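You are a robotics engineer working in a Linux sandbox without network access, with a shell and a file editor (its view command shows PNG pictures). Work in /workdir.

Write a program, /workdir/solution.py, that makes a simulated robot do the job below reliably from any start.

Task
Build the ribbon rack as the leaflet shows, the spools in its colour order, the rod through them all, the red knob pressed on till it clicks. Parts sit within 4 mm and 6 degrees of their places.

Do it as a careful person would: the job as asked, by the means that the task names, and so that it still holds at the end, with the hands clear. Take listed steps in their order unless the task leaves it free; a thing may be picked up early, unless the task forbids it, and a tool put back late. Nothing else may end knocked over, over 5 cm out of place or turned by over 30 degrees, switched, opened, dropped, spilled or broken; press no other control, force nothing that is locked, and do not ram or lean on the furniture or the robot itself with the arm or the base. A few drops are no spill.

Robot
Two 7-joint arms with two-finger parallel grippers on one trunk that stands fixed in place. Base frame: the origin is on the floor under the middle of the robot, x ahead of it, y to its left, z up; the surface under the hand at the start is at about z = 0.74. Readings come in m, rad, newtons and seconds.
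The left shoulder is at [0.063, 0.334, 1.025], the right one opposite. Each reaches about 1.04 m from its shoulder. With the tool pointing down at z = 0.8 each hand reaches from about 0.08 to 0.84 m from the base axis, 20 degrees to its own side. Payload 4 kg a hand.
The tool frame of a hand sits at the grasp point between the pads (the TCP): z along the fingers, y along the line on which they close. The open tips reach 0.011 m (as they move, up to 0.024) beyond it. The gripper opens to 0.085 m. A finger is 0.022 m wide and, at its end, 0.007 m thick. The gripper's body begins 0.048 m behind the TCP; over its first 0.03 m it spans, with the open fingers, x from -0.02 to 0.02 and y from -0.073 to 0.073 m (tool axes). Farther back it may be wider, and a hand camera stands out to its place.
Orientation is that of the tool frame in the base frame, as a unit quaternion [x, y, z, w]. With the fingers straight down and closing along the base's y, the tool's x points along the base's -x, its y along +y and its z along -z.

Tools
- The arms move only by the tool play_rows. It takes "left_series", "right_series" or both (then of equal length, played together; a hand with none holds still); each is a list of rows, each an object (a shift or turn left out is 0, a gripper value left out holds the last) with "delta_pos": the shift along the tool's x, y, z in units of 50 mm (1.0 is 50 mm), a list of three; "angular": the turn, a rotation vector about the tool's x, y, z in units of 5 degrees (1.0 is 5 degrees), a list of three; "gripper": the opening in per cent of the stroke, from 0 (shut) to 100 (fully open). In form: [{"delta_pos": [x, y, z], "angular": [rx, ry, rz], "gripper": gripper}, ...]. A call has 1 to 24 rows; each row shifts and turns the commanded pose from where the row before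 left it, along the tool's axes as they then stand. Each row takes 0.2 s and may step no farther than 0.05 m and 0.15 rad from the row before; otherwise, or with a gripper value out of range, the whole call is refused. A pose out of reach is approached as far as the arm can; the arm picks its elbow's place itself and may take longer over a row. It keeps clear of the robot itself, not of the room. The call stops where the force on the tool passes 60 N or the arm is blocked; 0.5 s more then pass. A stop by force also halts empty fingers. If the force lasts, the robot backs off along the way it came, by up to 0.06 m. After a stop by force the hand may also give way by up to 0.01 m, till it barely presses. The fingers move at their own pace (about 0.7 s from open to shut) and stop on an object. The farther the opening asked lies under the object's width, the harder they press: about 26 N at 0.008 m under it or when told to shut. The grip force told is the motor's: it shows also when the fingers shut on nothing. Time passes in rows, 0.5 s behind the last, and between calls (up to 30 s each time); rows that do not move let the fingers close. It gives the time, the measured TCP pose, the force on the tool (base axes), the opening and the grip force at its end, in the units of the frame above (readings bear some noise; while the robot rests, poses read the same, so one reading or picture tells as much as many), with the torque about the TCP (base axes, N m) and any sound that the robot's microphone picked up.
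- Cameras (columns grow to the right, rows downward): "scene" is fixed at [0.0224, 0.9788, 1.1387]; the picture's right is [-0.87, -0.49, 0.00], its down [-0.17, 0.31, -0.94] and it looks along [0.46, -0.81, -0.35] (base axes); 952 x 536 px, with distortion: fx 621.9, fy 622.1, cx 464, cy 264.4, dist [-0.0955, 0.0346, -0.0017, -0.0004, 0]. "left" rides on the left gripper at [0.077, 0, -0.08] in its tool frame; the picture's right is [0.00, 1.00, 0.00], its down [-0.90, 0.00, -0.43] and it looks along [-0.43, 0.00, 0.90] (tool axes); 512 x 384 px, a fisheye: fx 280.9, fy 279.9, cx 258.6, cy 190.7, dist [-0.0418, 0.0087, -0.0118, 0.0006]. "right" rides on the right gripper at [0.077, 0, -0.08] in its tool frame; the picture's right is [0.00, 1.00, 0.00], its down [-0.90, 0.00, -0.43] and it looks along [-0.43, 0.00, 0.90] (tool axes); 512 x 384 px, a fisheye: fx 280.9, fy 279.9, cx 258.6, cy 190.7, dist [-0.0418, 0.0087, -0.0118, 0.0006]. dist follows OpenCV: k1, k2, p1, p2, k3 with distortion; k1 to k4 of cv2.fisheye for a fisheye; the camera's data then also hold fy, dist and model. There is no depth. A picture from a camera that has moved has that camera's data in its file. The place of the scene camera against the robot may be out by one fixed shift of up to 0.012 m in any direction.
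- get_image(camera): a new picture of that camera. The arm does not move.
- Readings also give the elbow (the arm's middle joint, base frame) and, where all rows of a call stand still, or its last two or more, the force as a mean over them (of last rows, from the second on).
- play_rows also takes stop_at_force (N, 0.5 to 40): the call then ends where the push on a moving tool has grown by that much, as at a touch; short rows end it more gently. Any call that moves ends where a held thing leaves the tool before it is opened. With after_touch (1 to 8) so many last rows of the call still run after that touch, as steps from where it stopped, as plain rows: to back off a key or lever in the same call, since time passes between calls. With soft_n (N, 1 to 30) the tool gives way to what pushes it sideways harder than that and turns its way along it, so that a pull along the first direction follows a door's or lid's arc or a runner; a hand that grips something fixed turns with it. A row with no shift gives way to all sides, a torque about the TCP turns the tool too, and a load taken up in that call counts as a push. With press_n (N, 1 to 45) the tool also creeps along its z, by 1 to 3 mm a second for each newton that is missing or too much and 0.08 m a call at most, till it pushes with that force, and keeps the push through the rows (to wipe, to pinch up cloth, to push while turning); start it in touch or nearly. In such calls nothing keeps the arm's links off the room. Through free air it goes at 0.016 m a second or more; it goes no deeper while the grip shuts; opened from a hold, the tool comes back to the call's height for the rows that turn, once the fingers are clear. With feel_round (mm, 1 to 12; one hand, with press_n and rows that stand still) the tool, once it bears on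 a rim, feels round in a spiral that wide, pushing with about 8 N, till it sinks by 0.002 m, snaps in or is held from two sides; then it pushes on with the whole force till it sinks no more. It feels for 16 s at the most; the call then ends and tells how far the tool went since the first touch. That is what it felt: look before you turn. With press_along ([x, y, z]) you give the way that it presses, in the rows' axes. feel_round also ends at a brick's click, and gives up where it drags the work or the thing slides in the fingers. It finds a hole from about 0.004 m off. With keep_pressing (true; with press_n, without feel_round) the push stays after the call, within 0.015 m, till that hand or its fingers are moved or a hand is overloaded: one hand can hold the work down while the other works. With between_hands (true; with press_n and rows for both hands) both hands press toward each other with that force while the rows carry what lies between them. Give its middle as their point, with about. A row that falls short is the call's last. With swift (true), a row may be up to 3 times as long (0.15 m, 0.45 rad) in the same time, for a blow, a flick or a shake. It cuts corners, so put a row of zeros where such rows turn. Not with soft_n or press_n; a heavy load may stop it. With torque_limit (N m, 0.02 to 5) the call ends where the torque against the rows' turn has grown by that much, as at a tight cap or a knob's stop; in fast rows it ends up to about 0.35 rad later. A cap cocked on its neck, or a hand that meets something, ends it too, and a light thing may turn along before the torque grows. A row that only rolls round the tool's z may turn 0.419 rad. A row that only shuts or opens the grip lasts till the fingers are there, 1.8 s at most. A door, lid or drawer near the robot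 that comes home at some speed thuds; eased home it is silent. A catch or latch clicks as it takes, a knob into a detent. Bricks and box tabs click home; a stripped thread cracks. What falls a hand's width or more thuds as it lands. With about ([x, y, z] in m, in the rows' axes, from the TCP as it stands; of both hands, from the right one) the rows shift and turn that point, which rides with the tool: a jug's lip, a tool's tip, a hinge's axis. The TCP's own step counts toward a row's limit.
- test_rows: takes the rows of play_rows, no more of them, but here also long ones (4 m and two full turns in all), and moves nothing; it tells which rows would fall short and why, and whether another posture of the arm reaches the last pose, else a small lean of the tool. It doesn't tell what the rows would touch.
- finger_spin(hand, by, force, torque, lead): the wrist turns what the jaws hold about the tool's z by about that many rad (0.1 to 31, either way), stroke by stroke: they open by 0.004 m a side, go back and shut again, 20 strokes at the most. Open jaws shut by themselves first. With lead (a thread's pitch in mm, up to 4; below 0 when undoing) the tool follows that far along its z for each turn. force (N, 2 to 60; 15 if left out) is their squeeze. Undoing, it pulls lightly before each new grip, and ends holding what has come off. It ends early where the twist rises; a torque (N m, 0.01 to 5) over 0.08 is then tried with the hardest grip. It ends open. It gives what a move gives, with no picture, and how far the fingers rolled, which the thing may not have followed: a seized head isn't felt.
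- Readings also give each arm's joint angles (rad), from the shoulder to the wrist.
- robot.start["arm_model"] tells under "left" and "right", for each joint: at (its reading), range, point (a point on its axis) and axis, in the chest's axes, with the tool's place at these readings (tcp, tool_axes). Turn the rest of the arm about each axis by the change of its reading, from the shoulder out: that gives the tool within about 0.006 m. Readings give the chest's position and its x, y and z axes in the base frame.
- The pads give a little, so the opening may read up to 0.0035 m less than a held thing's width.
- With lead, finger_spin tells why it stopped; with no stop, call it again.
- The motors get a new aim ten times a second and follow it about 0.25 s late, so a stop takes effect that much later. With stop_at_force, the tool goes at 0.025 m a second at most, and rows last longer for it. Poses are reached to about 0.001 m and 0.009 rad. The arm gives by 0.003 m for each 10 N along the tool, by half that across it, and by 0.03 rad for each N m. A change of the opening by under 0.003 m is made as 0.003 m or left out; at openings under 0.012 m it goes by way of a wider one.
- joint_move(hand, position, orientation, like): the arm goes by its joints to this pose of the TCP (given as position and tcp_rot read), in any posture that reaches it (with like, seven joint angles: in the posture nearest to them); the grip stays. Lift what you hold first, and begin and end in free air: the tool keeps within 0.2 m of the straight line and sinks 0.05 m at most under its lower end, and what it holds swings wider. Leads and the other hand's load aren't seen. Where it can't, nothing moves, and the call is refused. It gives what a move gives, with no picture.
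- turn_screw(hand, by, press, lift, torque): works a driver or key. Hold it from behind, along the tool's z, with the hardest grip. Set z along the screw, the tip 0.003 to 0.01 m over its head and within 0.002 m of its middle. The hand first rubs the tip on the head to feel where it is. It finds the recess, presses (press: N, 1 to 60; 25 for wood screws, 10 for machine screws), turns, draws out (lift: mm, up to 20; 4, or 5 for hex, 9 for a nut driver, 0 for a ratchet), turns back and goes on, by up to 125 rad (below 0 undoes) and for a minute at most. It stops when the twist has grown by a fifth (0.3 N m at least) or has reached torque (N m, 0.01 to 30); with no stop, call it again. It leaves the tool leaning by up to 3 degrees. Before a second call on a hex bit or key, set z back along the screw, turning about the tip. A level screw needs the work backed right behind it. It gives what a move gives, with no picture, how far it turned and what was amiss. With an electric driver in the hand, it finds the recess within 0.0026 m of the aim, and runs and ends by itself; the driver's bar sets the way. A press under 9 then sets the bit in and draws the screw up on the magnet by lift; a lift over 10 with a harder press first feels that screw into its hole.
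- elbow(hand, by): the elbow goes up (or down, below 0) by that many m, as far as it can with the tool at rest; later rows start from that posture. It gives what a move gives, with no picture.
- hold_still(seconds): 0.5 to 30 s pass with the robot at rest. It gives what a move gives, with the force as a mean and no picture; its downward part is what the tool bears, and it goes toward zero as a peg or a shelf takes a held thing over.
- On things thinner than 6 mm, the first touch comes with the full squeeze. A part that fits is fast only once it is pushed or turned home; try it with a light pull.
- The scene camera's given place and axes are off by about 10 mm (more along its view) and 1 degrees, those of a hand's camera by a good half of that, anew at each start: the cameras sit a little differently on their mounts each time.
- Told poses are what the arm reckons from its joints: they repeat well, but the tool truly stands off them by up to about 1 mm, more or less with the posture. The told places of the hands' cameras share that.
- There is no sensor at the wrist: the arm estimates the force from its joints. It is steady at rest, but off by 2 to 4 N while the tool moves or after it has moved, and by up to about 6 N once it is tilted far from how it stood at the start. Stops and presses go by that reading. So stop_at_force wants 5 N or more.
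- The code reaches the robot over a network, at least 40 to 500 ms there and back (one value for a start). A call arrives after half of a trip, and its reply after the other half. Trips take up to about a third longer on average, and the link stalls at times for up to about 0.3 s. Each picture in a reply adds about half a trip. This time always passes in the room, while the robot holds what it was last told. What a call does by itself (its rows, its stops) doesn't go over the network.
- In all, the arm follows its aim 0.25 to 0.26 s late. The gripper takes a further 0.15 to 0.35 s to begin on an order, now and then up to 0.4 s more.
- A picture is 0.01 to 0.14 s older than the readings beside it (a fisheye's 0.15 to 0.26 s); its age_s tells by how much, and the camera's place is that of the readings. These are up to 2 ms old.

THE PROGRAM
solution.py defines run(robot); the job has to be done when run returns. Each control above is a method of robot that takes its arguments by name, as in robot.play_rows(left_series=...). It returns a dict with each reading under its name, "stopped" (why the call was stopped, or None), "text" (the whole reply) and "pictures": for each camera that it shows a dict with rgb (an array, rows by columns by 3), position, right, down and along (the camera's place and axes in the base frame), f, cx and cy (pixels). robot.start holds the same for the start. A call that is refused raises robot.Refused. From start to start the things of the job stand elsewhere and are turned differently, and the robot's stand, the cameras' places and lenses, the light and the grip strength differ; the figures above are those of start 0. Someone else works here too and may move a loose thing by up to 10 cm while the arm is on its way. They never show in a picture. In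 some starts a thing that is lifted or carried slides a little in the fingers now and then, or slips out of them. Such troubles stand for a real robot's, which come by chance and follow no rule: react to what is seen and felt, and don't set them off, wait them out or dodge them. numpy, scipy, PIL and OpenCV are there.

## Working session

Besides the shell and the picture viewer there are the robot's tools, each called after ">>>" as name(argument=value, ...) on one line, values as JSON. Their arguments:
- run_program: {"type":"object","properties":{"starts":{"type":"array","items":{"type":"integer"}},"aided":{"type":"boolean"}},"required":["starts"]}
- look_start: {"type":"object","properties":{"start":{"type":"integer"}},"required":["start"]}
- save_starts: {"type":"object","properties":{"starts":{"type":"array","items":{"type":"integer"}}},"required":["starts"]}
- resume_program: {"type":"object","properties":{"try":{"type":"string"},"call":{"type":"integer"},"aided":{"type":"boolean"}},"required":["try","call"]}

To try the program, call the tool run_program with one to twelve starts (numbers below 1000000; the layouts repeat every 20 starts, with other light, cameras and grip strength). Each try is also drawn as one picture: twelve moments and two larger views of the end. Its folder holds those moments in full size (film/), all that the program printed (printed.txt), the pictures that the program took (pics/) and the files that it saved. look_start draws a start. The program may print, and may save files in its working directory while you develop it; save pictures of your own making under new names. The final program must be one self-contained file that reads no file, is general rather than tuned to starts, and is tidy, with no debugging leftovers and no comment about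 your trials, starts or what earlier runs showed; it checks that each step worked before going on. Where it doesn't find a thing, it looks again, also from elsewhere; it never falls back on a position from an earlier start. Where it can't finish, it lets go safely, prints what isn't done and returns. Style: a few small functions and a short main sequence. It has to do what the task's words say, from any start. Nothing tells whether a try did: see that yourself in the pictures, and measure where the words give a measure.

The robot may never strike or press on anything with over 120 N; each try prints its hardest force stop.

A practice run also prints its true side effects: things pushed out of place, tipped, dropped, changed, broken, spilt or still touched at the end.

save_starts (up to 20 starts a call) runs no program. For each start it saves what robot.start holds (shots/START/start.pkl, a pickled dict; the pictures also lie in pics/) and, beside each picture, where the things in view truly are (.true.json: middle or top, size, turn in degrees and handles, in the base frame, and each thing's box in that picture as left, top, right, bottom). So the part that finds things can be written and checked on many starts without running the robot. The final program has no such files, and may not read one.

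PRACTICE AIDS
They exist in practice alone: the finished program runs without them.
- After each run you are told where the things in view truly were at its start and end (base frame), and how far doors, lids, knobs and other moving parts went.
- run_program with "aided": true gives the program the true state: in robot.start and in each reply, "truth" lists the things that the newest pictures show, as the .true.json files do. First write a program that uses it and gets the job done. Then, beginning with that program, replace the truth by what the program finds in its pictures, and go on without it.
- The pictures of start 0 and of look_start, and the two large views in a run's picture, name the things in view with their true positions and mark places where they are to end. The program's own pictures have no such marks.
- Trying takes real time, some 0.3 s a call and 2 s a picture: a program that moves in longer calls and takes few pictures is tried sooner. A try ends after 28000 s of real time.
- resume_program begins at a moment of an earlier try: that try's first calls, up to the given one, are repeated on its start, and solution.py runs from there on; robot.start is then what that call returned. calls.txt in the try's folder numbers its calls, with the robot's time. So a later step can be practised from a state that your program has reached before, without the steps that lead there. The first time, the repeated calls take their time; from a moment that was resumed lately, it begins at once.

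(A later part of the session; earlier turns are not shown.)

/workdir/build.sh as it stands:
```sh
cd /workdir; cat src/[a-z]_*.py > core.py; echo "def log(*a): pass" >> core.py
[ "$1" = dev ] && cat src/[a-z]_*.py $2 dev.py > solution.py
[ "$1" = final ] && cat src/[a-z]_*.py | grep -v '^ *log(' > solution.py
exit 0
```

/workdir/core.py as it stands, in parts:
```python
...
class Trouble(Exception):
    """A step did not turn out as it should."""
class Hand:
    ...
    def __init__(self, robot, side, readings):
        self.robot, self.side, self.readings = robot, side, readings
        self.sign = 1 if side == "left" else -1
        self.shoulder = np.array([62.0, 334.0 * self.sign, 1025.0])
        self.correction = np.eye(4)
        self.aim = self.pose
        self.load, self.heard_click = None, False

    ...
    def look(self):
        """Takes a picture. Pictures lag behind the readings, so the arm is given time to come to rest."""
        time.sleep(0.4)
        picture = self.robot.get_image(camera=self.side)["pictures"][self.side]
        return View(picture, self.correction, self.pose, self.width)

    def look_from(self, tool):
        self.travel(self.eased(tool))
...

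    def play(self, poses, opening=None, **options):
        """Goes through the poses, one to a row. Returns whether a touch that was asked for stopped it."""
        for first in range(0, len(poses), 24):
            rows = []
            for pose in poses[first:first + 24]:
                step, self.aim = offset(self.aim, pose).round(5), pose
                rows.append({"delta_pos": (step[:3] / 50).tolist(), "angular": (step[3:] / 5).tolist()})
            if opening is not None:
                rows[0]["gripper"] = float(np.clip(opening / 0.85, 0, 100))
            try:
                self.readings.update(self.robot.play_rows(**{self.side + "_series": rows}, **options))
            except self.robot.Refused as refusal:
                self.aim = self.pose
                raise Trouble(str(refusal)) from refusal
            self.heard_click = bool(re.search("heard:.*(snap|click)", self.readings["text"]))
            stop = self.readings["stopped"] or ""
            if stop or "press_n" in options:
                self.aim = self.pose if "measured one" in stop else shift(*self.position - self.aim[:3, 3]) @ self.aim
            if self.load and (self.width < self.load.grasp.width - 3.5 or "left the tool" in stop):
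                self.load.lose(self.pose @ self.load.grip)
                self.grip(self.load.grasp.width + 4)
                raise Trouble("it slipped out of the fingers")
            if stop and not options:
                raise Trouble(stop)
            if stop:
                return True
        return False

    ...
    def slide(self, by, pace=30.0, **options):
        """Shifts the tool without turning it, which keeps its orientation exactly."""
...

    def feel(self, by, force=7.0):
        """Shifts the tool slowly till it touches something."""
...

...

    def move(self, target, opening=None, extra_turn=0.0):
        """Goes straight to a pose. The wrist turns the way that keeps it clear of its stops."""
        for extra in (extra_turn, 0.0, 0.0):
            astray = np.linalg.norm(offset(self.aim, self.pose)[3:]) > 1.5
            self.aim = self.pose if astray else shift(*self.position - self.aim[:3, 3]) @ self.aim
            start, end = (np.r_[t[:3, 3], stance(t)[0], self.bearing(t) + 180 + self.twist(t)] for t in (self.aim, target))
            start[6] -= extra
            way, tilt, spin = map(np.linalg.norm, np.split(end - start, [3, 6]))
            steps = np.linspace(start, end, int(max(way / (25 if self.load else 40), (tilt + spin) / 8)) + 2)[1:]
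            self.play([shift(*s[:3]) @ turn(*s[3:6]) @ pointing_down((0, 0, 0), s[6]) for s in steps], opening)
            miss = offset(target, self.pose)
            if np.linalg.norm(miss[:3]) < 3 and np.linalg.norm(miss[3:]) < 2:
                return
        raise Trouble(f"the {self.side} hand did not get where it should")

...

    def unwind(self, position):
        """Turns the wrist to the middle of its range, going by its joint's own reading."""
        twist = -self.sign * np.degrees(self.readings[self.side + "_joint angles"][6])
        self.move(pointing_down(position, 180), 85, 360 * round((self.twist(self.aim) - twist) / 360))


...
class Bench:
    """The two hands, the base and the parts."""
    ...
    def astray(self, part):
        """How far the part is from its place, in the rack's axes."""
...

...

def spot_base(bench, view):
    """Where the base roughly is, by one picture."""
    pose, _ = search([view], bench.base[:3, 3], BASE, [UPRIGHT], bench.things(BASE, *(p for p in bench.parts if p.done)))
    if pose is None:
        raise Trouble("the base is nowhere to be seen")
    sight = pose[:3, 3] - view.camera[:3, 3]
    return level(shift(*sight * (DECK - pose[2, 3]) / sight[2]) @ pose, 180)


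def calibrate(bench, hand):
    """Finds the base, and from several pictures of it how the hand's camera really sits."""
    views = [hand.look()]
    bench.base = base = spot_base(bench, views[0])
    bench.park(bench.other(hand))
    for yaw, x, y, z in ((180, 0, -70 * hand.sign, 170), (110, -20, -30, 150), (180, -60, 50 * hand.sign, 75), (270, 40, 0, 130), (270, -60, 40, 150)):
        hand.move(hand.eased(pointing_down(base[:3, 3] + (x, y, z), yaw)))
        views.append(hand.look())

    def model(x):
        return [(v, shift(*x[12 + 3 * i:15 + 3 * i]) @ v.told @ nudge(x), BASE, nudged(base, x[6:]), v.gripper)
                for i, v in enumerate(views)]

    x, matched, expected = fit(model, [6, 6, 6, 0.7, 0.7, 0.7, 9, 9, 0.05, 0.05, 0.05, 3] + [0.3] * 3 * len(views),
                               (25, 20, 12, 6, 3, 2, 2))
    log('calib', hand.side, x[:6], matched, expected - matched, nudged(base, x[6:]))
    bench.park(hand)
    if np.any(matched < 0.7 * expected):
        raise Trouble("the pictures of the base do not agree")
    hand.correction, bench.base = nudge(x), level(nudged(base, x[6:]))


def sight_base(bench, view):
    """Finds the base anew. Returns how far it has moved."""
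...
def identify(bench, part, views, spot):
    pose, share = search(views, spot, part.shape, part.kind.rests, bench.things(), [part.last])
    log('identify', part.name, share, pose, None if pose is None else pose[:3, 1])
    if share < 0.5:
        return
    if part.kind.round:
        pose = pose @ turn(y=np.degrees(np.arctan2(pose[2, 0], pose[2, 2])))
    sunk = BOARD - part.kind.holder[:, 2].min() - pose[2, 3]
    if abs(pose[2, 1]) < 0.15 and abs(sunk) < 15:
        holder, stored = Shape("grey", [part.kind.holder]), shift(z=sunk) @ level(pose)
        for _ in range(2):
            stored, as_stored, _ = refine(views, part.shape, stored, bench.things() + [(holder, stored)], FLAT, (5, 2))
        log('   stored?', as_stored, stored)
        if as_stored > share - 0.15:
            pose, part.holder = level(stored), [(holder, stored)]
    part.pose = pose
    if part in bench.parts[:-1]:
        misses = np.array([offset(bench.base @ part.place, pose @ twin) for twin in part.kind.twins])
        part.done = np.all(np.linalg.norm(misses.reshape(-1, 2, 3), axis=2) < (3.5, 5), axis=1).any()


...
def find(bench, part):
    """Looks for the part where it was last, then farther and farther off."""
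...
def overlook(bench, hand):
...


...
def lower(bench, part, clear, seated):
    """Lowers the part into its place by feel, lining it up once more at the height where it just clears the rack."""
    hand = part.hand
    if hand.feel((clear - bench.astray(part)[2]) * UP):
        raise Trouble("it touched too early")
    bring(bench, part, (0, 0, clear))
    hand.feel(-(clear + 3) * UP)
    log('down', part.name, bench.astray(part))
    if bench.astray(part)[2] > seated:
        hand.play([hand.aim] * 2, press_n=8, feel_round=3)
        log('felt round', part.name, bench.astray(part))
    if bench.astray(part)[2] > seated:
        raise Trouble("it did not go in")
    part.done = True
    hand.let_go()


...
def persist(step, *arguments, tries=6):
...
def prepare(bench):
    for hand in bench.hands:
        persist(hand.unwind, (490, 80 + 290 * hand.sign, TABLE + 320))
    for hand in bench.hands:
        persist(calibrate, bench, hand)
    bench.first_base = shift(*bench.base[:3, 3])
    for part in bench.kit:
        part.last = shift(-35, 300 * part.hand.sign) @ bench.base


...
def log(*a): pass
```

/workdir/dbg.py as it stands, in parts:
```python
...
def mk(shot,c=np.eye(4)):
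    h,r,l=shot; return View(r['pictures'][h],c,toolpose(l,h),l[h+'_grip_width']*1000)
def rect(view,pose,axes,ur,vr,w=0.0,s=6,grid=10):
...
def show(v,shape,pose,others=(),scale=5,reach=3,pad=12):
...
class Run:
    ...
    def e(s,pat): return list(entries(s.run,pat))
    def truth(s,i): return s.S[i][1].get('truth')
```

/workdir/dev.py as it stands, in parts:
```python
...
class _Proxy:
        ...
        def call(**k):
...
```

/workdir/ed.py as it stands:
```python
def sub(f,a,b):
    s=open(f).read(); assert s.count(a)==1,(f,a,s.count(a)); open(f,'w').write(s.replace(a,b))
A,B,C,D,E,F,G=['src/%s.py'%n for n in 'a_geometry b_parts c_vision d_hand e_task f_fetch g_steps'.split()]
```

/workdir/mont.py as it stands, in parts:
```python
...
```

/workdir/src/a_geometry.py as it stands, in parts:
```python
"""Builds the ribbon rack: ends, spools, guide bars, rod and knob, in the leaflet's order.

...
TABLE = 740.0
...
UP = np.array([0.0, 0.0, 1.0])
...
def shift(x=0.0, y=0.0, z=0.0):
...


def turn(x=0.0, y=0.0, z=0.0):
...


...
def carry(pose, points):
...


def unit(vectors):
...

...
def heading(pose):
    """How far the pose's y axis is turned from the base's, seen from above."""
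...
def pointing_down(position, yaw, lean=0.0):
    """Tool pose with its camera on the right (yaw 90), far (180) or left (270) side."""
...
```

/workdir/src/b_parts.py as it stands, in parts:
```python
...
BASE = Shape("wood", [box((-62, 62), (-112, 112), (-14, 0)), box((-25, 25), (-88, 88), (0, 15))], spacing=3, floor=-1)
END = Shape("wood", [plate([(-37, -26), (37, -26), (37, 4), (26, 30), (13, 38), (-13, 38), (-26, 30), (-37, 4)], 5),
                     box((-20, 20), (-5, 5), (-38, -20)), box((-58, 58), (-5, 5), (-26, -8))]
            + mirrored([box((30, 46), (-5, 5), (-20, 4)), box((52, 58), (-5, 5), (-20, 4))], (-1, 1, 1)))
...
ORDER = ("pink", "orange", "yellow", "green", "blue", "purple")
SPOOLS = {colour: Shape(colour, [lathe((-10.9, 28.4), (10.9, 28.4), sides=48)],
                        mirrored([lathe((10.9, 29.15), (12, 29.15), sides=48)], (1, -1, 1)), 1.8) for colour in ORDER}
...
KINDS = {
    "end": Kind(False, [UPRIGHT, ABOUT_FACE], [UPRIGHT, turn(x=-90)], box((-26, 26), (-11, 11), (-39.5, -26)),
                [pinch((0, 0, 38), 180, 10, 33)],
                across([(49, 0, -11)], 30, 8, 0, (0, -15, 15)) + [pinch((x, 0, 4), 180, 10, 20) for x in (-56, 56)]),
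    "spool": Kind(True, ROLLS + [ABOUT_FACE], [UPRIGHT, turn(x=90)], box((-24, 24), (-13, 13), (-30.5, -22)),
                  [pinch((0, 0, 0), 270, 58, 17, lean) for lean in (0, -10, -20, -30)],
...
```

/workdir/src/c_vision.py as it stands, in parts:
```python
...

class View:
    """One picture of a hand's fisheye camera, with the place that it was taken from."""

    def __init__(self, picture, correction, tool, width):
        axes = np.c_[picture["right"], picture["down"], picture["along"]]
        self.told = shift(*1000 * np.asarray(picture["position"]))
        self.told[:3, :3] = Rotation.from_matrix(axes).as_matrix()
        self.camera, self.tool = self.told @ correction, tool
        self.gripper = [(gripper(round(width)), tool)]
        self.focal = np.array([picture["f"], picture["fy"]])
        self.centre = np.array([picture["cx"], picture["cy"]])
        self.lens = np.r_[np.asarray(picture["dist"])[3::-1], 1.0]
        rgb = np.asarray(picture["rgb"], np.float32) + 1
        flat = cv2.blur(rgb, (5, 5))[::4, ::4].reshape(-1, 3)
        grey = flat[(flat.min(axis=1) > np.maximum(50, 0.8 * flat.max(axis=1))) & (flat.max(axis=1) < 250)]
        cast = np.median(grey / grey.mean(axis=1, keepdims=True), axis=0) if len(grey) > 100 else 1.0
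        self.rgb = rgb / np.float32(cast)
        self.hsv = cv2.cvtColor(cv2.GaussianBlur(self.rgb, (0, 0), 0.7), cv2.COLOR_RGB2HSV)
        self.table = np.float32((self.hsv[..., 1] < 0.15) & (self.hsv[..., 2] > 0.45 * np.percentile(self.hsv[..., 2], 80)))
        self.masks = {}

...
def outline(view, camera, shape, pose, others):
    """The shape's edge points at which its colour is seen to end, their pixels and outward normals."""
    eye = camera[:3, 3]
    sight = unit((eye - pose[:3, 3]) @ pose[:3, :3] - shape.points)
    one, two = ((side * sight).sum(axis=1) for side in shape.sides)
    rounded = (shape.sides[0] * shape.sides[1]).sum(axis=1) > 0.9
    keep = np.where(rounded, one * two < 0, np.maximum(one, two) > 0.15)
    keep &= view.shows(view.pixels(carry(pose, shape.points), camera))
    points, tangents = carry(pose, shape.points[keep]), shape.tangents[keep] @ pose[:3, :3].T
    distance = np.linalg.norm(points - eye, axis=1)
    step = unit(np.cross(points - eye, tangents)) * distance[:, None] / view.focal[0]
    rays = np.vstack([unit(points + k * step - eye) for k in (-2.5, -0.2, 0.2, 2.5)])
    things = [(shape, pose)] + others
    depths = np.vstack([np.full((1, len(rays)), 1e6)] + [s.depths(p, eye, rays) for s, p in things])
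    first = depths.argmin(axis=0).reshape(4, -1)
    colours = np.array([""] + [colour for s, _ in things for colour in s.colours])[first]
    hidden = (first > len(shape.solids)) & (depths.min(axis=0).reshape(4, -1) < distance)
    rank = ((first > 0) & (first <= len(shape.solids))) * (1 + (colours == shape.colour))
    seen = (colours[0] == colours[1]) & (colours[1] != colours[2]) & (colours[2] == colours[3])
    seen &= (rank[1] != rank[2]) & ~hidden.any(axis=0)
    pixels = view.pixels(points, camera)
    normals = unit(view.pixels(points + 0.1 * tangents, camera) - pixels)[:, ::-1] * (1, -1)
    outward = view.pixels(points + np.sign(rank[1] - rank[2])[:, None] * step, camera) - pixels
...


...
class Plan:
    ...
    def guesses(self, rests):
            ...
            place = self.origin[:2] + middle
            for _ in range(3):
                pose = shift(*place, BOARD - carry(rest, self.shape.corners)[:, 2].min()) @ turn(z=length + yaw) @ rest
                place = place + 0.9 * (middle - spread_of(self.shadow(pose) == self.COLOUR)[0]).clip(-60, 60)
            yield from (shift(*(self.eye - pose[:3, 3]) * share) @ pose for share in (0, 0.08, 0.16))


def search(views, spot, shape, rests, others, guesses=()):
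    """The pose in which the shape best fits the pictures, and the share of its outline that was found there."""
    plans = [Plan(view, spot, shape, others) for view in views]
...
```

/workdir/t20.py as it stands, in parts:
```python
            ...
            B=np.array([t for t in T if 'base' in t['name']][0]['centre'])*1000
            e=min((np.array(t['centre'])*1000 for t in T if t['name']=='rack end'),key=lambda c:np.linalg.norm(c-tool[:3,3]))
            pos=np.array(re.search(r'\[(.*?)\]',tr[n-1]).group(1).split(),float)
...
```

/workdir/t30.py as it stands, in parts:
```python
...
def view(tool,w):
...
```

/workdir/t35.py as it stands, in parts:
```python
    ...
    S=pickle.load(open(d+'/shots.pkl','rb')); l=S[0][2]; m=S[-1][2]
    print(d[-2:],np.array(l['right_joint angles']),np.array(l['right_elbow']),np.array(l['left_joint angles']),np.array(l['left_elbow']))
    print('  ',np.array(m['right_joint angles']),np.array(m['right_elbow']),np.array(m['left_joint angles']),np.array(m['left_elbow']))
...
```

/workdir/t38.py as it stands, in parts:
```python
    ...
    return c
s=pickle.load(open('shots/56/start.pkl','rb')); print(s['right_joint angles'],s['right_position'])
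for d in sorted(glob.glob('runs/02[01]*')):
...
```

```bash
cd /workdir && cat > t39.py <<'E'
from dbg import *
R=Run('021_start48'); ims=[]
for i,c in ((61,'purple'),(56,'blue')):
    v=R.v(i); base=shift(438,71,754)@turn(z=-3.5)
    o=[(SPOOLS[d],base@shift(0,72.5-29*k,29.5)) for k,d in enumerate(ORDER[:ORDER.index(c)])]+[(BASE,base)]+[(END,base@shift(0,y,26)) for y in (-96,96)]
    ims.append(show(v,SPOOLS[c],v.tool@shift(y=.5)@np.linalg.inv(KINDS['spool'].holds[0].pose),o,scale=4,reach=3,pad=12))
H=max(i.shape[0] for i in ims); cv2.imwrite('v/m.png',np.hstack([np.pad(i,((0,H-i.shape[0]),(0,0),(0,0))) for i in ims]))
E
OMP_NUM_THREADS=1 python t39.py; grep -a -h 'measure .* spool' runs/021*/log.txt | sed 's/\[/ /g; s/\]/ /g' | awk '{printf "%s:%.2f ", substr($4,1,2), $15/$19} END{print ""}'
```

```text
pi:0.78 or:0.67 ye:0.76 gr:0.59 bl:0.78 pu:0.76 pi:0.75 or:0.66 ye:0.74 gr:0.60 bl:0.71 pu:0.44 pu:0.44 pu:0.53 pi:0.70 or:0.73 ye:0.66 gr:0.68 bl:0.69 pu:0.69 pi:0.77 or:0.72 ye:0.74 gr:0.71 bl:0.72 pu:0.64 pi:0.75 or:0.67 ye:0.61 gr:0.74 bl:0.72 pu:0.67 pi:0.76 or:0.76 ye:0.73 gr:0.68 bl:0.73 pu:0.56 pi:0.76 or:0.63 ye:0.71 gr:0.64 bl:0.70 pu:0.69 pi:0.78 or:0.71 ye:0.71 gr:0.75 bl:0.73 pu:0.66 pi:0.75 or:0.64 ye:0.72 gr:0.78 bl:0.81 pu:0.75 pi:0.70 or:0.70 ye:0.71 gr:0.62 bl:0.69 pu:0.68 
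```

View /workdir/v/m.png

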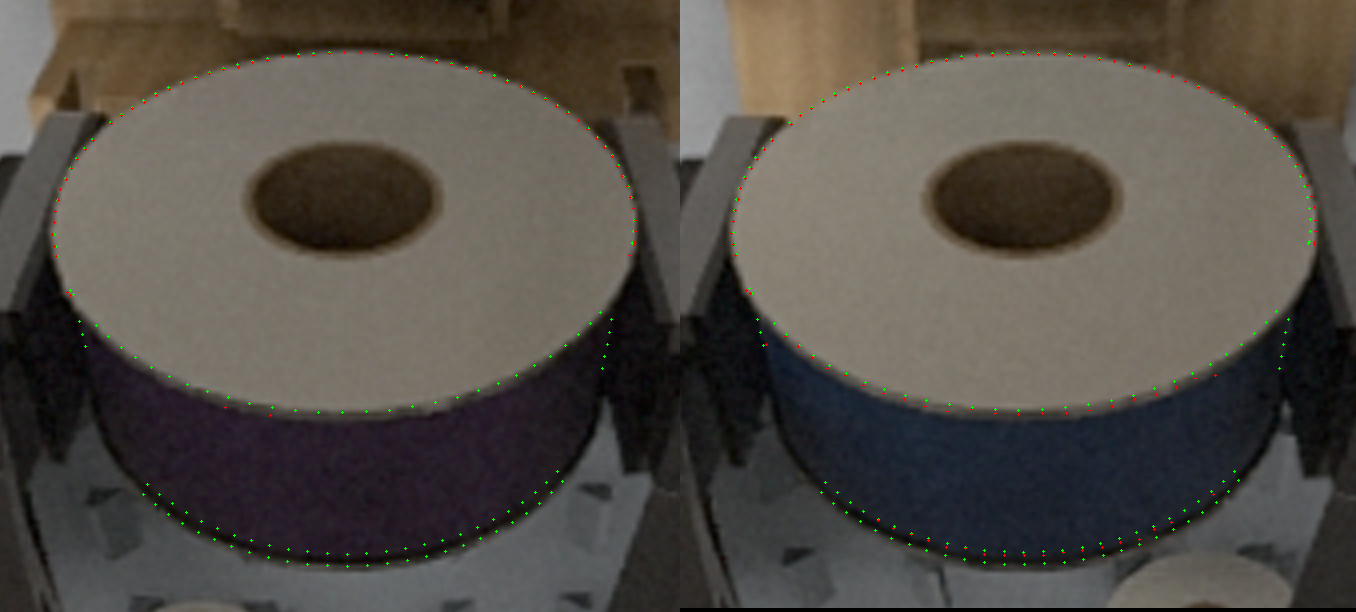

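```bash
cd /workdir && cat > t40.py <<'E'
from dbg import *
import glob,re
O={'bar':[],'spool':[],'end':[]};Q=[]
for d in sorted(glob.glob('runs/021*')):
    R=Run(d[5:])
    Q+=[np.r_[l['left_joint angles'],l['right_joint angles']] for _,_,l in R.S[2:]] if '56' not in d else []
    for l in open(d+'/log.txt'):
        m=re.search(r'p(\d+) down (\w+) (\w+) \[([^\]]*)\]',l)
        if not m: continue
        T=R.truth(int(m[1])+1); a=np.array(m[4].split(),float)
        B=[e for e in R.e(' base ') if e[0]==int(m[1])+1]
        if not B: continue
        b=[t for t in T if 'base' in t['name']][0]; base=shift(*np.array(b['centre'])*1000)@turn(z=heading(B[0][1]))
        P=lambda n:np.array([carry(np.linalg.inv(base),np.array(t['centre'])*1000) for t in T if n in t['name']])
        E=P('rack end')
        if m[3]=='bar':
            p=P('guide bar'); p=p[np.argmin(np.linalg.norm(p-(49 if m[2]=='far' else -49,0,19),axis=1))]
            if abs(p[1])<5: O['bar'].append([a[1],p[1],E[:,1].max()-96,E[:,1].min()+96,a[2],a[3]])
        if m[3]=='spool':
            p=P(m[2])[0]; O['spool'].append([a[0],a[1],p[0],p[1]-72.5+29*ORDER.index(m[2]),a[2]])
for k in ('bar','spool'): print(k,len(O[k]),np.mean(O[k],0),np.std(O[k],0),np.min(O[k],0),np.max(O[k],0))
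print(np.min(Q,0),np.max(Q,0),sep='\n')
E
OMP_NUM_THREADS=1 python t40.py; sed -n '292,297p' runs/021_start51/trace.txt | cut -c1-120
```

```text
bar 20 [-0.06 -0.05  0.05 -0.08  1.13  0.14] [0.4  0.58 0.39 0.38 0.67 0.2 ] [-0.91 -2.03 -0.92 -0.51  0.18 -0.49] [0.55 0.84 0.51 0.87 2.56 0.41]
spool 60 [ 0.19  0.04  0.42  0.75 -0.64] [0.34 0.38 0.85 0.48 0.43] [-0.49 -0.91 -1.3  -0.61 -1.91] [1.   0.88 1.76 1.74 0.16]
[-0.7   0.12 -0.65  1.05 -1.22  0.42 -2.23 -1.15  0.12 -1.08  0.63 -0.68  0.41 -2.13]
[1.16 0.93 0.86 2.37 0.32 1.3  1.52 1.23 1.11 0.49 2.41 0.83 1.44 1.3 ]
292 t529.1 l [488.3 90 837.6] [0.692, 0.722, -0.002, 0.009] F[0.2, -0.9, 0.1] w0.0049  
293 t530.3 l [488.2 90 838.2] [0.692, 0.722, -0.003, 0.005] F[0.0, -0.3, -0.5] w0.0049  
294 t532.7 l [488.4 90.2 818.8] [0.692, 0.722, -0.004, 0.004] F[-0.2, -2.2, 1.1] w0.0049 {'stop_at_force': 7.0} 
295 t533.8 l [488.5 90.1 819.1] [0.692, 0.722, -0.004, 0.004] F[-0.3, -2.2, 1.1] w0.0049  
296 t536.8 l [489.1 89.2 799.7] [0.691, 0.722, -0.006, 0.006] F[0.8, -0.6, 3.0] w0.0049 {'stop_at_force': 7.0} ["stopped
297 t554.2 l [493 90.1 799.3] [0.689, 0.725, -0.003, 0.006] F[-2.7, 1.9, 8.6] w0.0052 {'press_n': 8, 'feel_round': 3} ['
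```

```bash
cd /workdir && cat > e2.py <<'E'
from ed import *
sub(C,'''class View:
    """One picture of a hand's fisheye camera, with the place that it was taken from."""

    def __init__(self, picture, correction, tool, width):
''','''def colour_cast(picture):
    """The tint of the nearly grey surfaces that fill most of a picture."""
    flat = cv2.blur(np.float32(picture["rgb"]), (5, 5))[::4, ::4].reshape(-1, 3)
    lit, cast = flat[(flat.min(axis=1) > 50) & (flat.max(axis=1) < 250)], np.ones(3)
    for greyness in (0.65, 0.8):
        grey = lit[(lit / cast).min(axis=1) > greyness * (lit / cast).max(axis=1)]
        cast = np.median(grey / grey.mean(axis=1, keepdims=True), axis=0) if len(grey) > 100 else cast
    return cast


class View:
    """One picture of a hand's fisheye camera, with the place that it was taken from."""

    def __init__(self, picture, cast, correction, tool, width):
''')
sub(C,'''        rgb = np.asarray(picture["rgb"], np.float32) + 1
        flat = cv2.blur(rgb, (5, 5))[::4, ::4].reshape(-1, 3)
        grey = flat[(flat.min(axis=1) > np.maximum(50, 0.8 * flat.max(axis=1))) & (flat.max(axis=1) < 250)]
        cast = np.median(grey / grey.mean(axis=1, keepdims=True), axis=0) if len(grey) > 100 else 1.0
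        self.rgb = rgb / np.float32(cast)
''','''        self.rgb = (np.float32(picture["rgb"]) + 1) / np.float32(cast)
''')
sub(C,'''    rays = np.vstack([unit(points + k * step - eye) for k in (-2.5, -0.2, 0.2, 2.5)])
''','''    margin = np.maximum(2.5, 2 * view.focal[0] / distance[:, None])
    rays = np.vstack([unit(points + k * step - eye) for k in (-margin, -0.2, 0.2, margin)])
''')
sub(D,"        self.correction = np.eye(4)\n","        self.correction, self.casts = np.eye(4), []\n        self.vantages = itertools.cycle([(0, 290), (0, 100), (-100, 190), (60, 190)])\n")
sub(D,"        return View(picture, self.correction,","        self.casts.append(colour_cast(picture))\n        return View(picture, np.median(self.casts, axis=0), self.correction,")
sub(D,'''opening=None, extra_turn=0.0):''','''opening=None):''')
sub(D,'''        for extra in (extra_turn, 0.0, 0.0):''','''        for _ in range(3):''')
sub(D,'''            start[6] -= extra
''','')
s=open(D).read(); i=s.index("    def unwind")
open(D,'w').write(s[:i]+'''    def unwind(self, tool):
        """Goes to a pose in free air, in the posture that is farthest from the joints' stops."""
        self.call(self.robot.joint_move, hand=self.side, position=(tool[:3, 3] / 1000).tolist(),
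                  orientation=Rotation.from_matrix(tool[:3, :3]).as_quat().tolist(), like=[0, 0.35, 0, 1.45, 0, 1.4, 0])
        self.aim = self.pose
''')
sub(D,'''            try:
                self.readings.update(self.robot.play_rows(**{self.side + "_series": rows}, **options))
            except self.robot.Refused as refusal:
                self.aim = self.pose
                raise Trouble(str(refusal)) from refusal
''','''            self.call(self.robot.play_rows, **{self.side + "_series": rows}, **options)
''')
sub(D,'''    def play(self,''','''    def call(self, control, **arguments):
        try:
            self.readings.update(control(**arguments))
        except self.robot.Refused as refusal:
            self.aim = self.pose
            raise Trouble(str(refusal)) from refusal

    def play(self,''')
sub(G,"persist(hand.unwind, (490, 80 + 290 * hand.sign, TABLE + 320))","persist(hand.unwind, bench.first_base @ pointing_down((0, 290 * hand.sign, 300), 180))")
sub(E,'''def spot_base(bench, view):''','''def scout(bench, hand):
    """A picture from high up, each time from another place."""
    x, y = next(hand.vantages)
    return hand.look_from(bench.first_base @ pointing_down((x, y * hand.sign, 300), 180))


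def spot_base(bench, view):''')
sub(E,"search([view], bench.base[:3, 3], BASE","search([view], bench.first_base[:3, 3], BASE")
sub(E,"    views = [hand.look()]\n    bench.base = base","    views = [scout(bench, hand)]\n    bench.base = base")
sub(E,'''    for _ in range(2):
        views = [overlook(bench, hand)]
        if sight_base(bench, views[0]) < 5:
            break
''','''    for _ in range(3):
        views = [overlook(bench, hand)]
        try:
            if sight_base(bench, views[0]) < 5:
                break
        except Trouble:
            sight_base(bench, scout(bench, hand))
''')
sub(G,'''    if bench.astray(part)[2] > seated:
        hand.play([hand.aim] * 2, press_n=8, feel_round=3)
        log('felt round', part.name, bench.astray(part))
''','''    for aside in (1.7, -3.4):
        if bench.astray(part)[2] <= seated:
            break
        if part in bench.ends:
            hand.play([hand.aim] * 2, press_n=8, feel_round=3)
        else:
            hand.slide(3 * UP + aside * bench.base[:3, 1])
            hand.feel(-(bench.astray(part)[2] + 3) * UP)
        log('felt round', part.name, bench.astray(part))
''')
sub('dbg.py',"View(r['pictures'][h],c,","View(r['pictures'][h],colour_cast(r['pictures'][h]),c,")
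E
python e2.py && sh build.sh && cat > prep.py <<'E'


def run(robot):
    bench = Bench(robot)
    log('q0', *[np.array(robot.start[h + '_joint angles']) for h in ('right', 'left')])
    prepare(bench)
    log('q1', *[np.array(bench.left.readings[h + '_joint angles']) for h in ('right', 'left')])
    for part in (bench.ends[0], bench.parts[2]):
        find(bench, part)
    log('VERDICT', [p.name for p in bench.kit if p.pose is None])
E
sh build.sh dev prep.py; grep -a -h 'commanded pose' runs/021*/trace.txt | sed 's/.*stopped in row [0-9]* ([a-z]* hand)//' | sort | uniq -c
```

```text
      1 : it sank and bears again, or is held from two sides; the commanded pose is now the measured one']
     50 : the force on the tool changed by as much as was asked; the commanded pose now lies on the row's line, as far along as the tool got"]
      1 : the held thing left the tool; the commanded pose is now the measured one']
```

>>> run_program(starts=[53,56,1020], aided=true)

```text
start 53: the program ran to its end; ended at 89 s after 43 calls; force stops 0; side effects: none; picture: runs/027_start53/film.png
truly, at the start (base frame, m): ribbon rack base middle [0.541, 0.064, 0.754], turned -99.0 degrees; rack end middle [0.565, 0.444, 0.784], turned -85.0 degrees; guide bar middle [0.478, 0.386, 0.757], turned -85.0 degrees; rack end middle [0.574, 0.345, 0.784], turned -85.0 degrees; guide bar middle [0.434, 0.382, 0.757], turned -85.0 degrees; pink ribbon spool middle [0.466, -0.201, 0.775], turned 159.0 degrees; orange ribbon spool middle [0.581, -0.18, 0.775], turned 159.0 degrees; yellow ribbon spool middle [0.538, -0.292, 0.775], turned 159.0 degrees; green ribbon spool middle [0.488, -0.145, 0.775], turned 159.0 degrees; blue ribbon spool middle [0.424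, -0.313, 0.775], turned 159.0 degrees; purple ribbon spool middle [0.56, -0.236, 0.775], turned 159.0 degrees; spool rod middle [0.387, 0.377, 0.764], turned -99.0 degrees; red end knob middle [0.416, -0.149, 0.765], turned 70.0 degrees; white ribbon spool middle [0.445, -0.257, 0.775], turned 159.0 degrees; ribbon spool board middle [0.483, -0.239, 0.75], turned -111.0 degrees; rack parts board middle [0.498, 0.388, 0.75], turned -85.0 degrees
truly, at the end (base frame, m): ribbon rack base middle [0.541, 0.064, 0.754], turned -99.0 degrees; rack end middle [0.565, 0.444, 0.784], turned -85.0 degrees; guide bar middle [0.478, 0.386, 0.757], turned -85.0 degrees; rack end middle [0.574, 0.345, 0.784], turned -85.0 degrees; guide bar middle [0.434, 0.382, 0.757], turned -85.0 degrees; pink ribbon spool middle [0.466, -0.201, 0.775], turned 159.0 degrees; orange ribbon spool middle [0.581, -0.18, 0.775], turned 159.0 degrees; yellow ribbon spool middle [0.538, -0.292, 0.775], turned 159.0 degrees; green ribbon spool middle [0.488, -0.145, 0.775], turned 159.0 degrees; blue ribbon spool middle [0.424, -0.313, 0.775], turned 159.0 degrees; purple ribbon spool middle [0.56, -0.236, 0.775], turned 159.0 degrees; spool rod middle [0.387, 0.377, 0.764], turned -99.0 degrees; red end knob middle [0.416, -0.149, 0.765], turned 70.0 degrees; white ribbon spool middle [0.445, -0.257, 0.775], turned 159.0 degrees; ribbon spool board middle [0.483, -0.239, 0.75], turned -111.0 degrees; rack parts board middle [0.498, 0.388, 0.75], turned -85.0 degrees

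start 56: the program ran to its end; ended at 93 s after 42 calls; force stops 0; side effects: none; picture: runs/027_start56/film.png
truly, at the start (base frame, m): ribbon rack base middle [0.488, 0.011, 0.754], turned -87.0 degrees; rack end middle [0.498, 0.409, 0.784], turned -67.0 degrees; guide bar middle [0.433, 0.327, 0.757], turned -67.0 degrees; rack end middle [0.537, 0.317, 0.784], turned -67.0 degrees; guide bar middle [0.393, 0.31, 0.757], turned -67.0 degrees; pink ribbon spool middle [0.39, -0.277, 0.775], turned -160.0 degrees; orange ribbon spool middle [0.463, -0.186, 0.775], turned -160.0 degrees; yellow ribbon spool middle [0.505, -0.299, 0.775], turned -160.0 degrees; green ribbon spool middle [0.37, -0.221, 0.775], turned -160.0 degrees; blue ribbon spool middle [0.432, -0.39, 0.775], turned -160.0 degrees; purple ribbon spool middle [0.484, -0.243, 0.775], turned -160.0 degrees; spool rod middle [0.348, 0.291, 0.764], turned -81.0 degrees; red end knob middle [0.318, -0.272, 0.765], turned 111.0 degrees; white ribbon spool middle [0.411, -0.334, 0.775], turned -160.0 degrees; ribbon spool board middle [0.428, -0.295, 0.75], turned -70.0 degrees; rack parts board middle [0.452, 0.335, 0.75], turned -67.0 degrees
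truly, at the end (base frame, m): ribbon rack base middle [0.488, 0.011, 0.754], turned -87.0 degrees; rack end middle [0.498, 0.409, 0.784], turned -67.0 degrees; guide bar middle [0.433, 0.327, 0.757], turned -67.0 degrees; rack end middle [0.537, 0.317, 0.784], turned -67.0 degrees; guide bar middle [0.393, 0.31, 0.757], turned -67.0 degrees; pink ribbon spool middle [0.39, -0.277, 0.775], turned -160.0 degrees; orange ribbon spool middle [0.463, -0.186, 0.775], turned -160.0 degrees; yellow ribbon spool middle [0.505, -0.299, 0.775], turned -160.0 degrees; green ribbon spool middle [0.37, -0.221, 0.775], turned -160.0 degrees; blue ribbon spool middle [0.432, -0.39, 0.775], turned -160.0 degrees; purple ribbon spool middle [0.484, -0.243, 0.775], turned -160.0 degrees; spool rod middle [0.348, 0.291, 0.764], turned -81.0 degrees; red end knob middle [0.318, -0.272, 0.765], turned 111.0 degrees; white ribbon spool middle [0.411, -0.334, 0.775], turned -160.0 degrees; ribbon spool board middle [0.428, -0.295, 0.75], turned -70.0 degrees; rack parts board middle [0.452, 0.335, 0.75], turned -67.0 degrees

start 1020: the program ran to its end; ended at 138 s after 61 calls; force stops 0; side effects: none; picture: runs/027_start1020/film.png
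truly, at the start (base frame, m): ribbon rack base middle [0.428, 0.185, 0.754], turned -97.0 degrees; rack end middle [0.475, 0.55, 0.784], turned -86.0 degrees; guide bar middle [0.386, 0.494, 0.757], turned -86.0 degrees; rack end middle [0.482, 0.45, 0.784], turned -86.0 degrees; guide bar middle [0.343, 0.491, 0.757], turned -86.0 degrees; pink ribbon spool middle [0.362, -0.092, 0.775], turned 176.0 degrees; orange ribbon spool middle [0.466, -0.039, 0.775], turned 176.0 degrees; yellow ribbon spool middle [0.458, -0.158, 0.775], turned 176.0 degrees; green ribbon spool middle [0.366, -0.032, 0.775], turned 176.0 degrees; blue ribbon spool middle [0.354, -0.211, 0.775], turned 176.0 degrees; purple ribbon spool middle [0.462, -0.098, 0.775], turned 176.0 degrees; spool rod middle [0.295, 0.487, 0.764], turned -100.0 degrees; red end knob middle [0.299, -0.057, 0.765], turned 86.0 degrees; white ribbon spool middle [0.358, -0.151, 0.775], turned 176.0 degrees; ribbon spool board middle [0.389, -0.123, 0.75], turned -94.0 degrees; ribbon rack leaflet middle [0.726, 0.182, 0.873], turned -98.0 degrees
truly, at the end (base frame, m): ribbon rack base middle [0.344, 0.212, 0.754], turned -96.0 degrees; rack end middle [0.475, 0.55, 0.784], turned -86.0 degrees; guide bar middle [0.386, 0.494, 0.757], turned -86.0 degrees; rack end middle [0.482, 0.45, 0.784], turned -86.0 degrees; guide bar middle [0.343, 0.491, 0.757], turned -86.0 degrees; pink ribbon spool middle [0.362, -0.092, 0.775], turned 176.0 degrees; orange ribbon spool middle [0.466, -0.039, 0.775], turned 176.0 degrees; yellow ribbon spool middle [0.458, -0.158, 0.775], turned 176.0 degrees; green ribbon spool middle [0.366, -0.032, 0.775], turned 176.0 degrees; blue ribbon spool middle [0.354, -0.211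, 0.775], turned 176.0 degrees; purple ribbon spool middle [0.462, -0.098, 0.775], turned 176.0 degrees; spool rod middle [0.295, 0.487, 0.764], turned -100.0 degrees; red end knob middle [0.299, -0.057, 0.765], turned 86.0 degrees; white ribbon spool middle [0.358, -0.151, 0.775], turned 176.0 degrees; ribbon spool board middle [0.389, -0.123, 0.75], turned -94.0 degrees; rack parts board middle [0.406, 0.495, 0.75], turned -86.0 degrees
```

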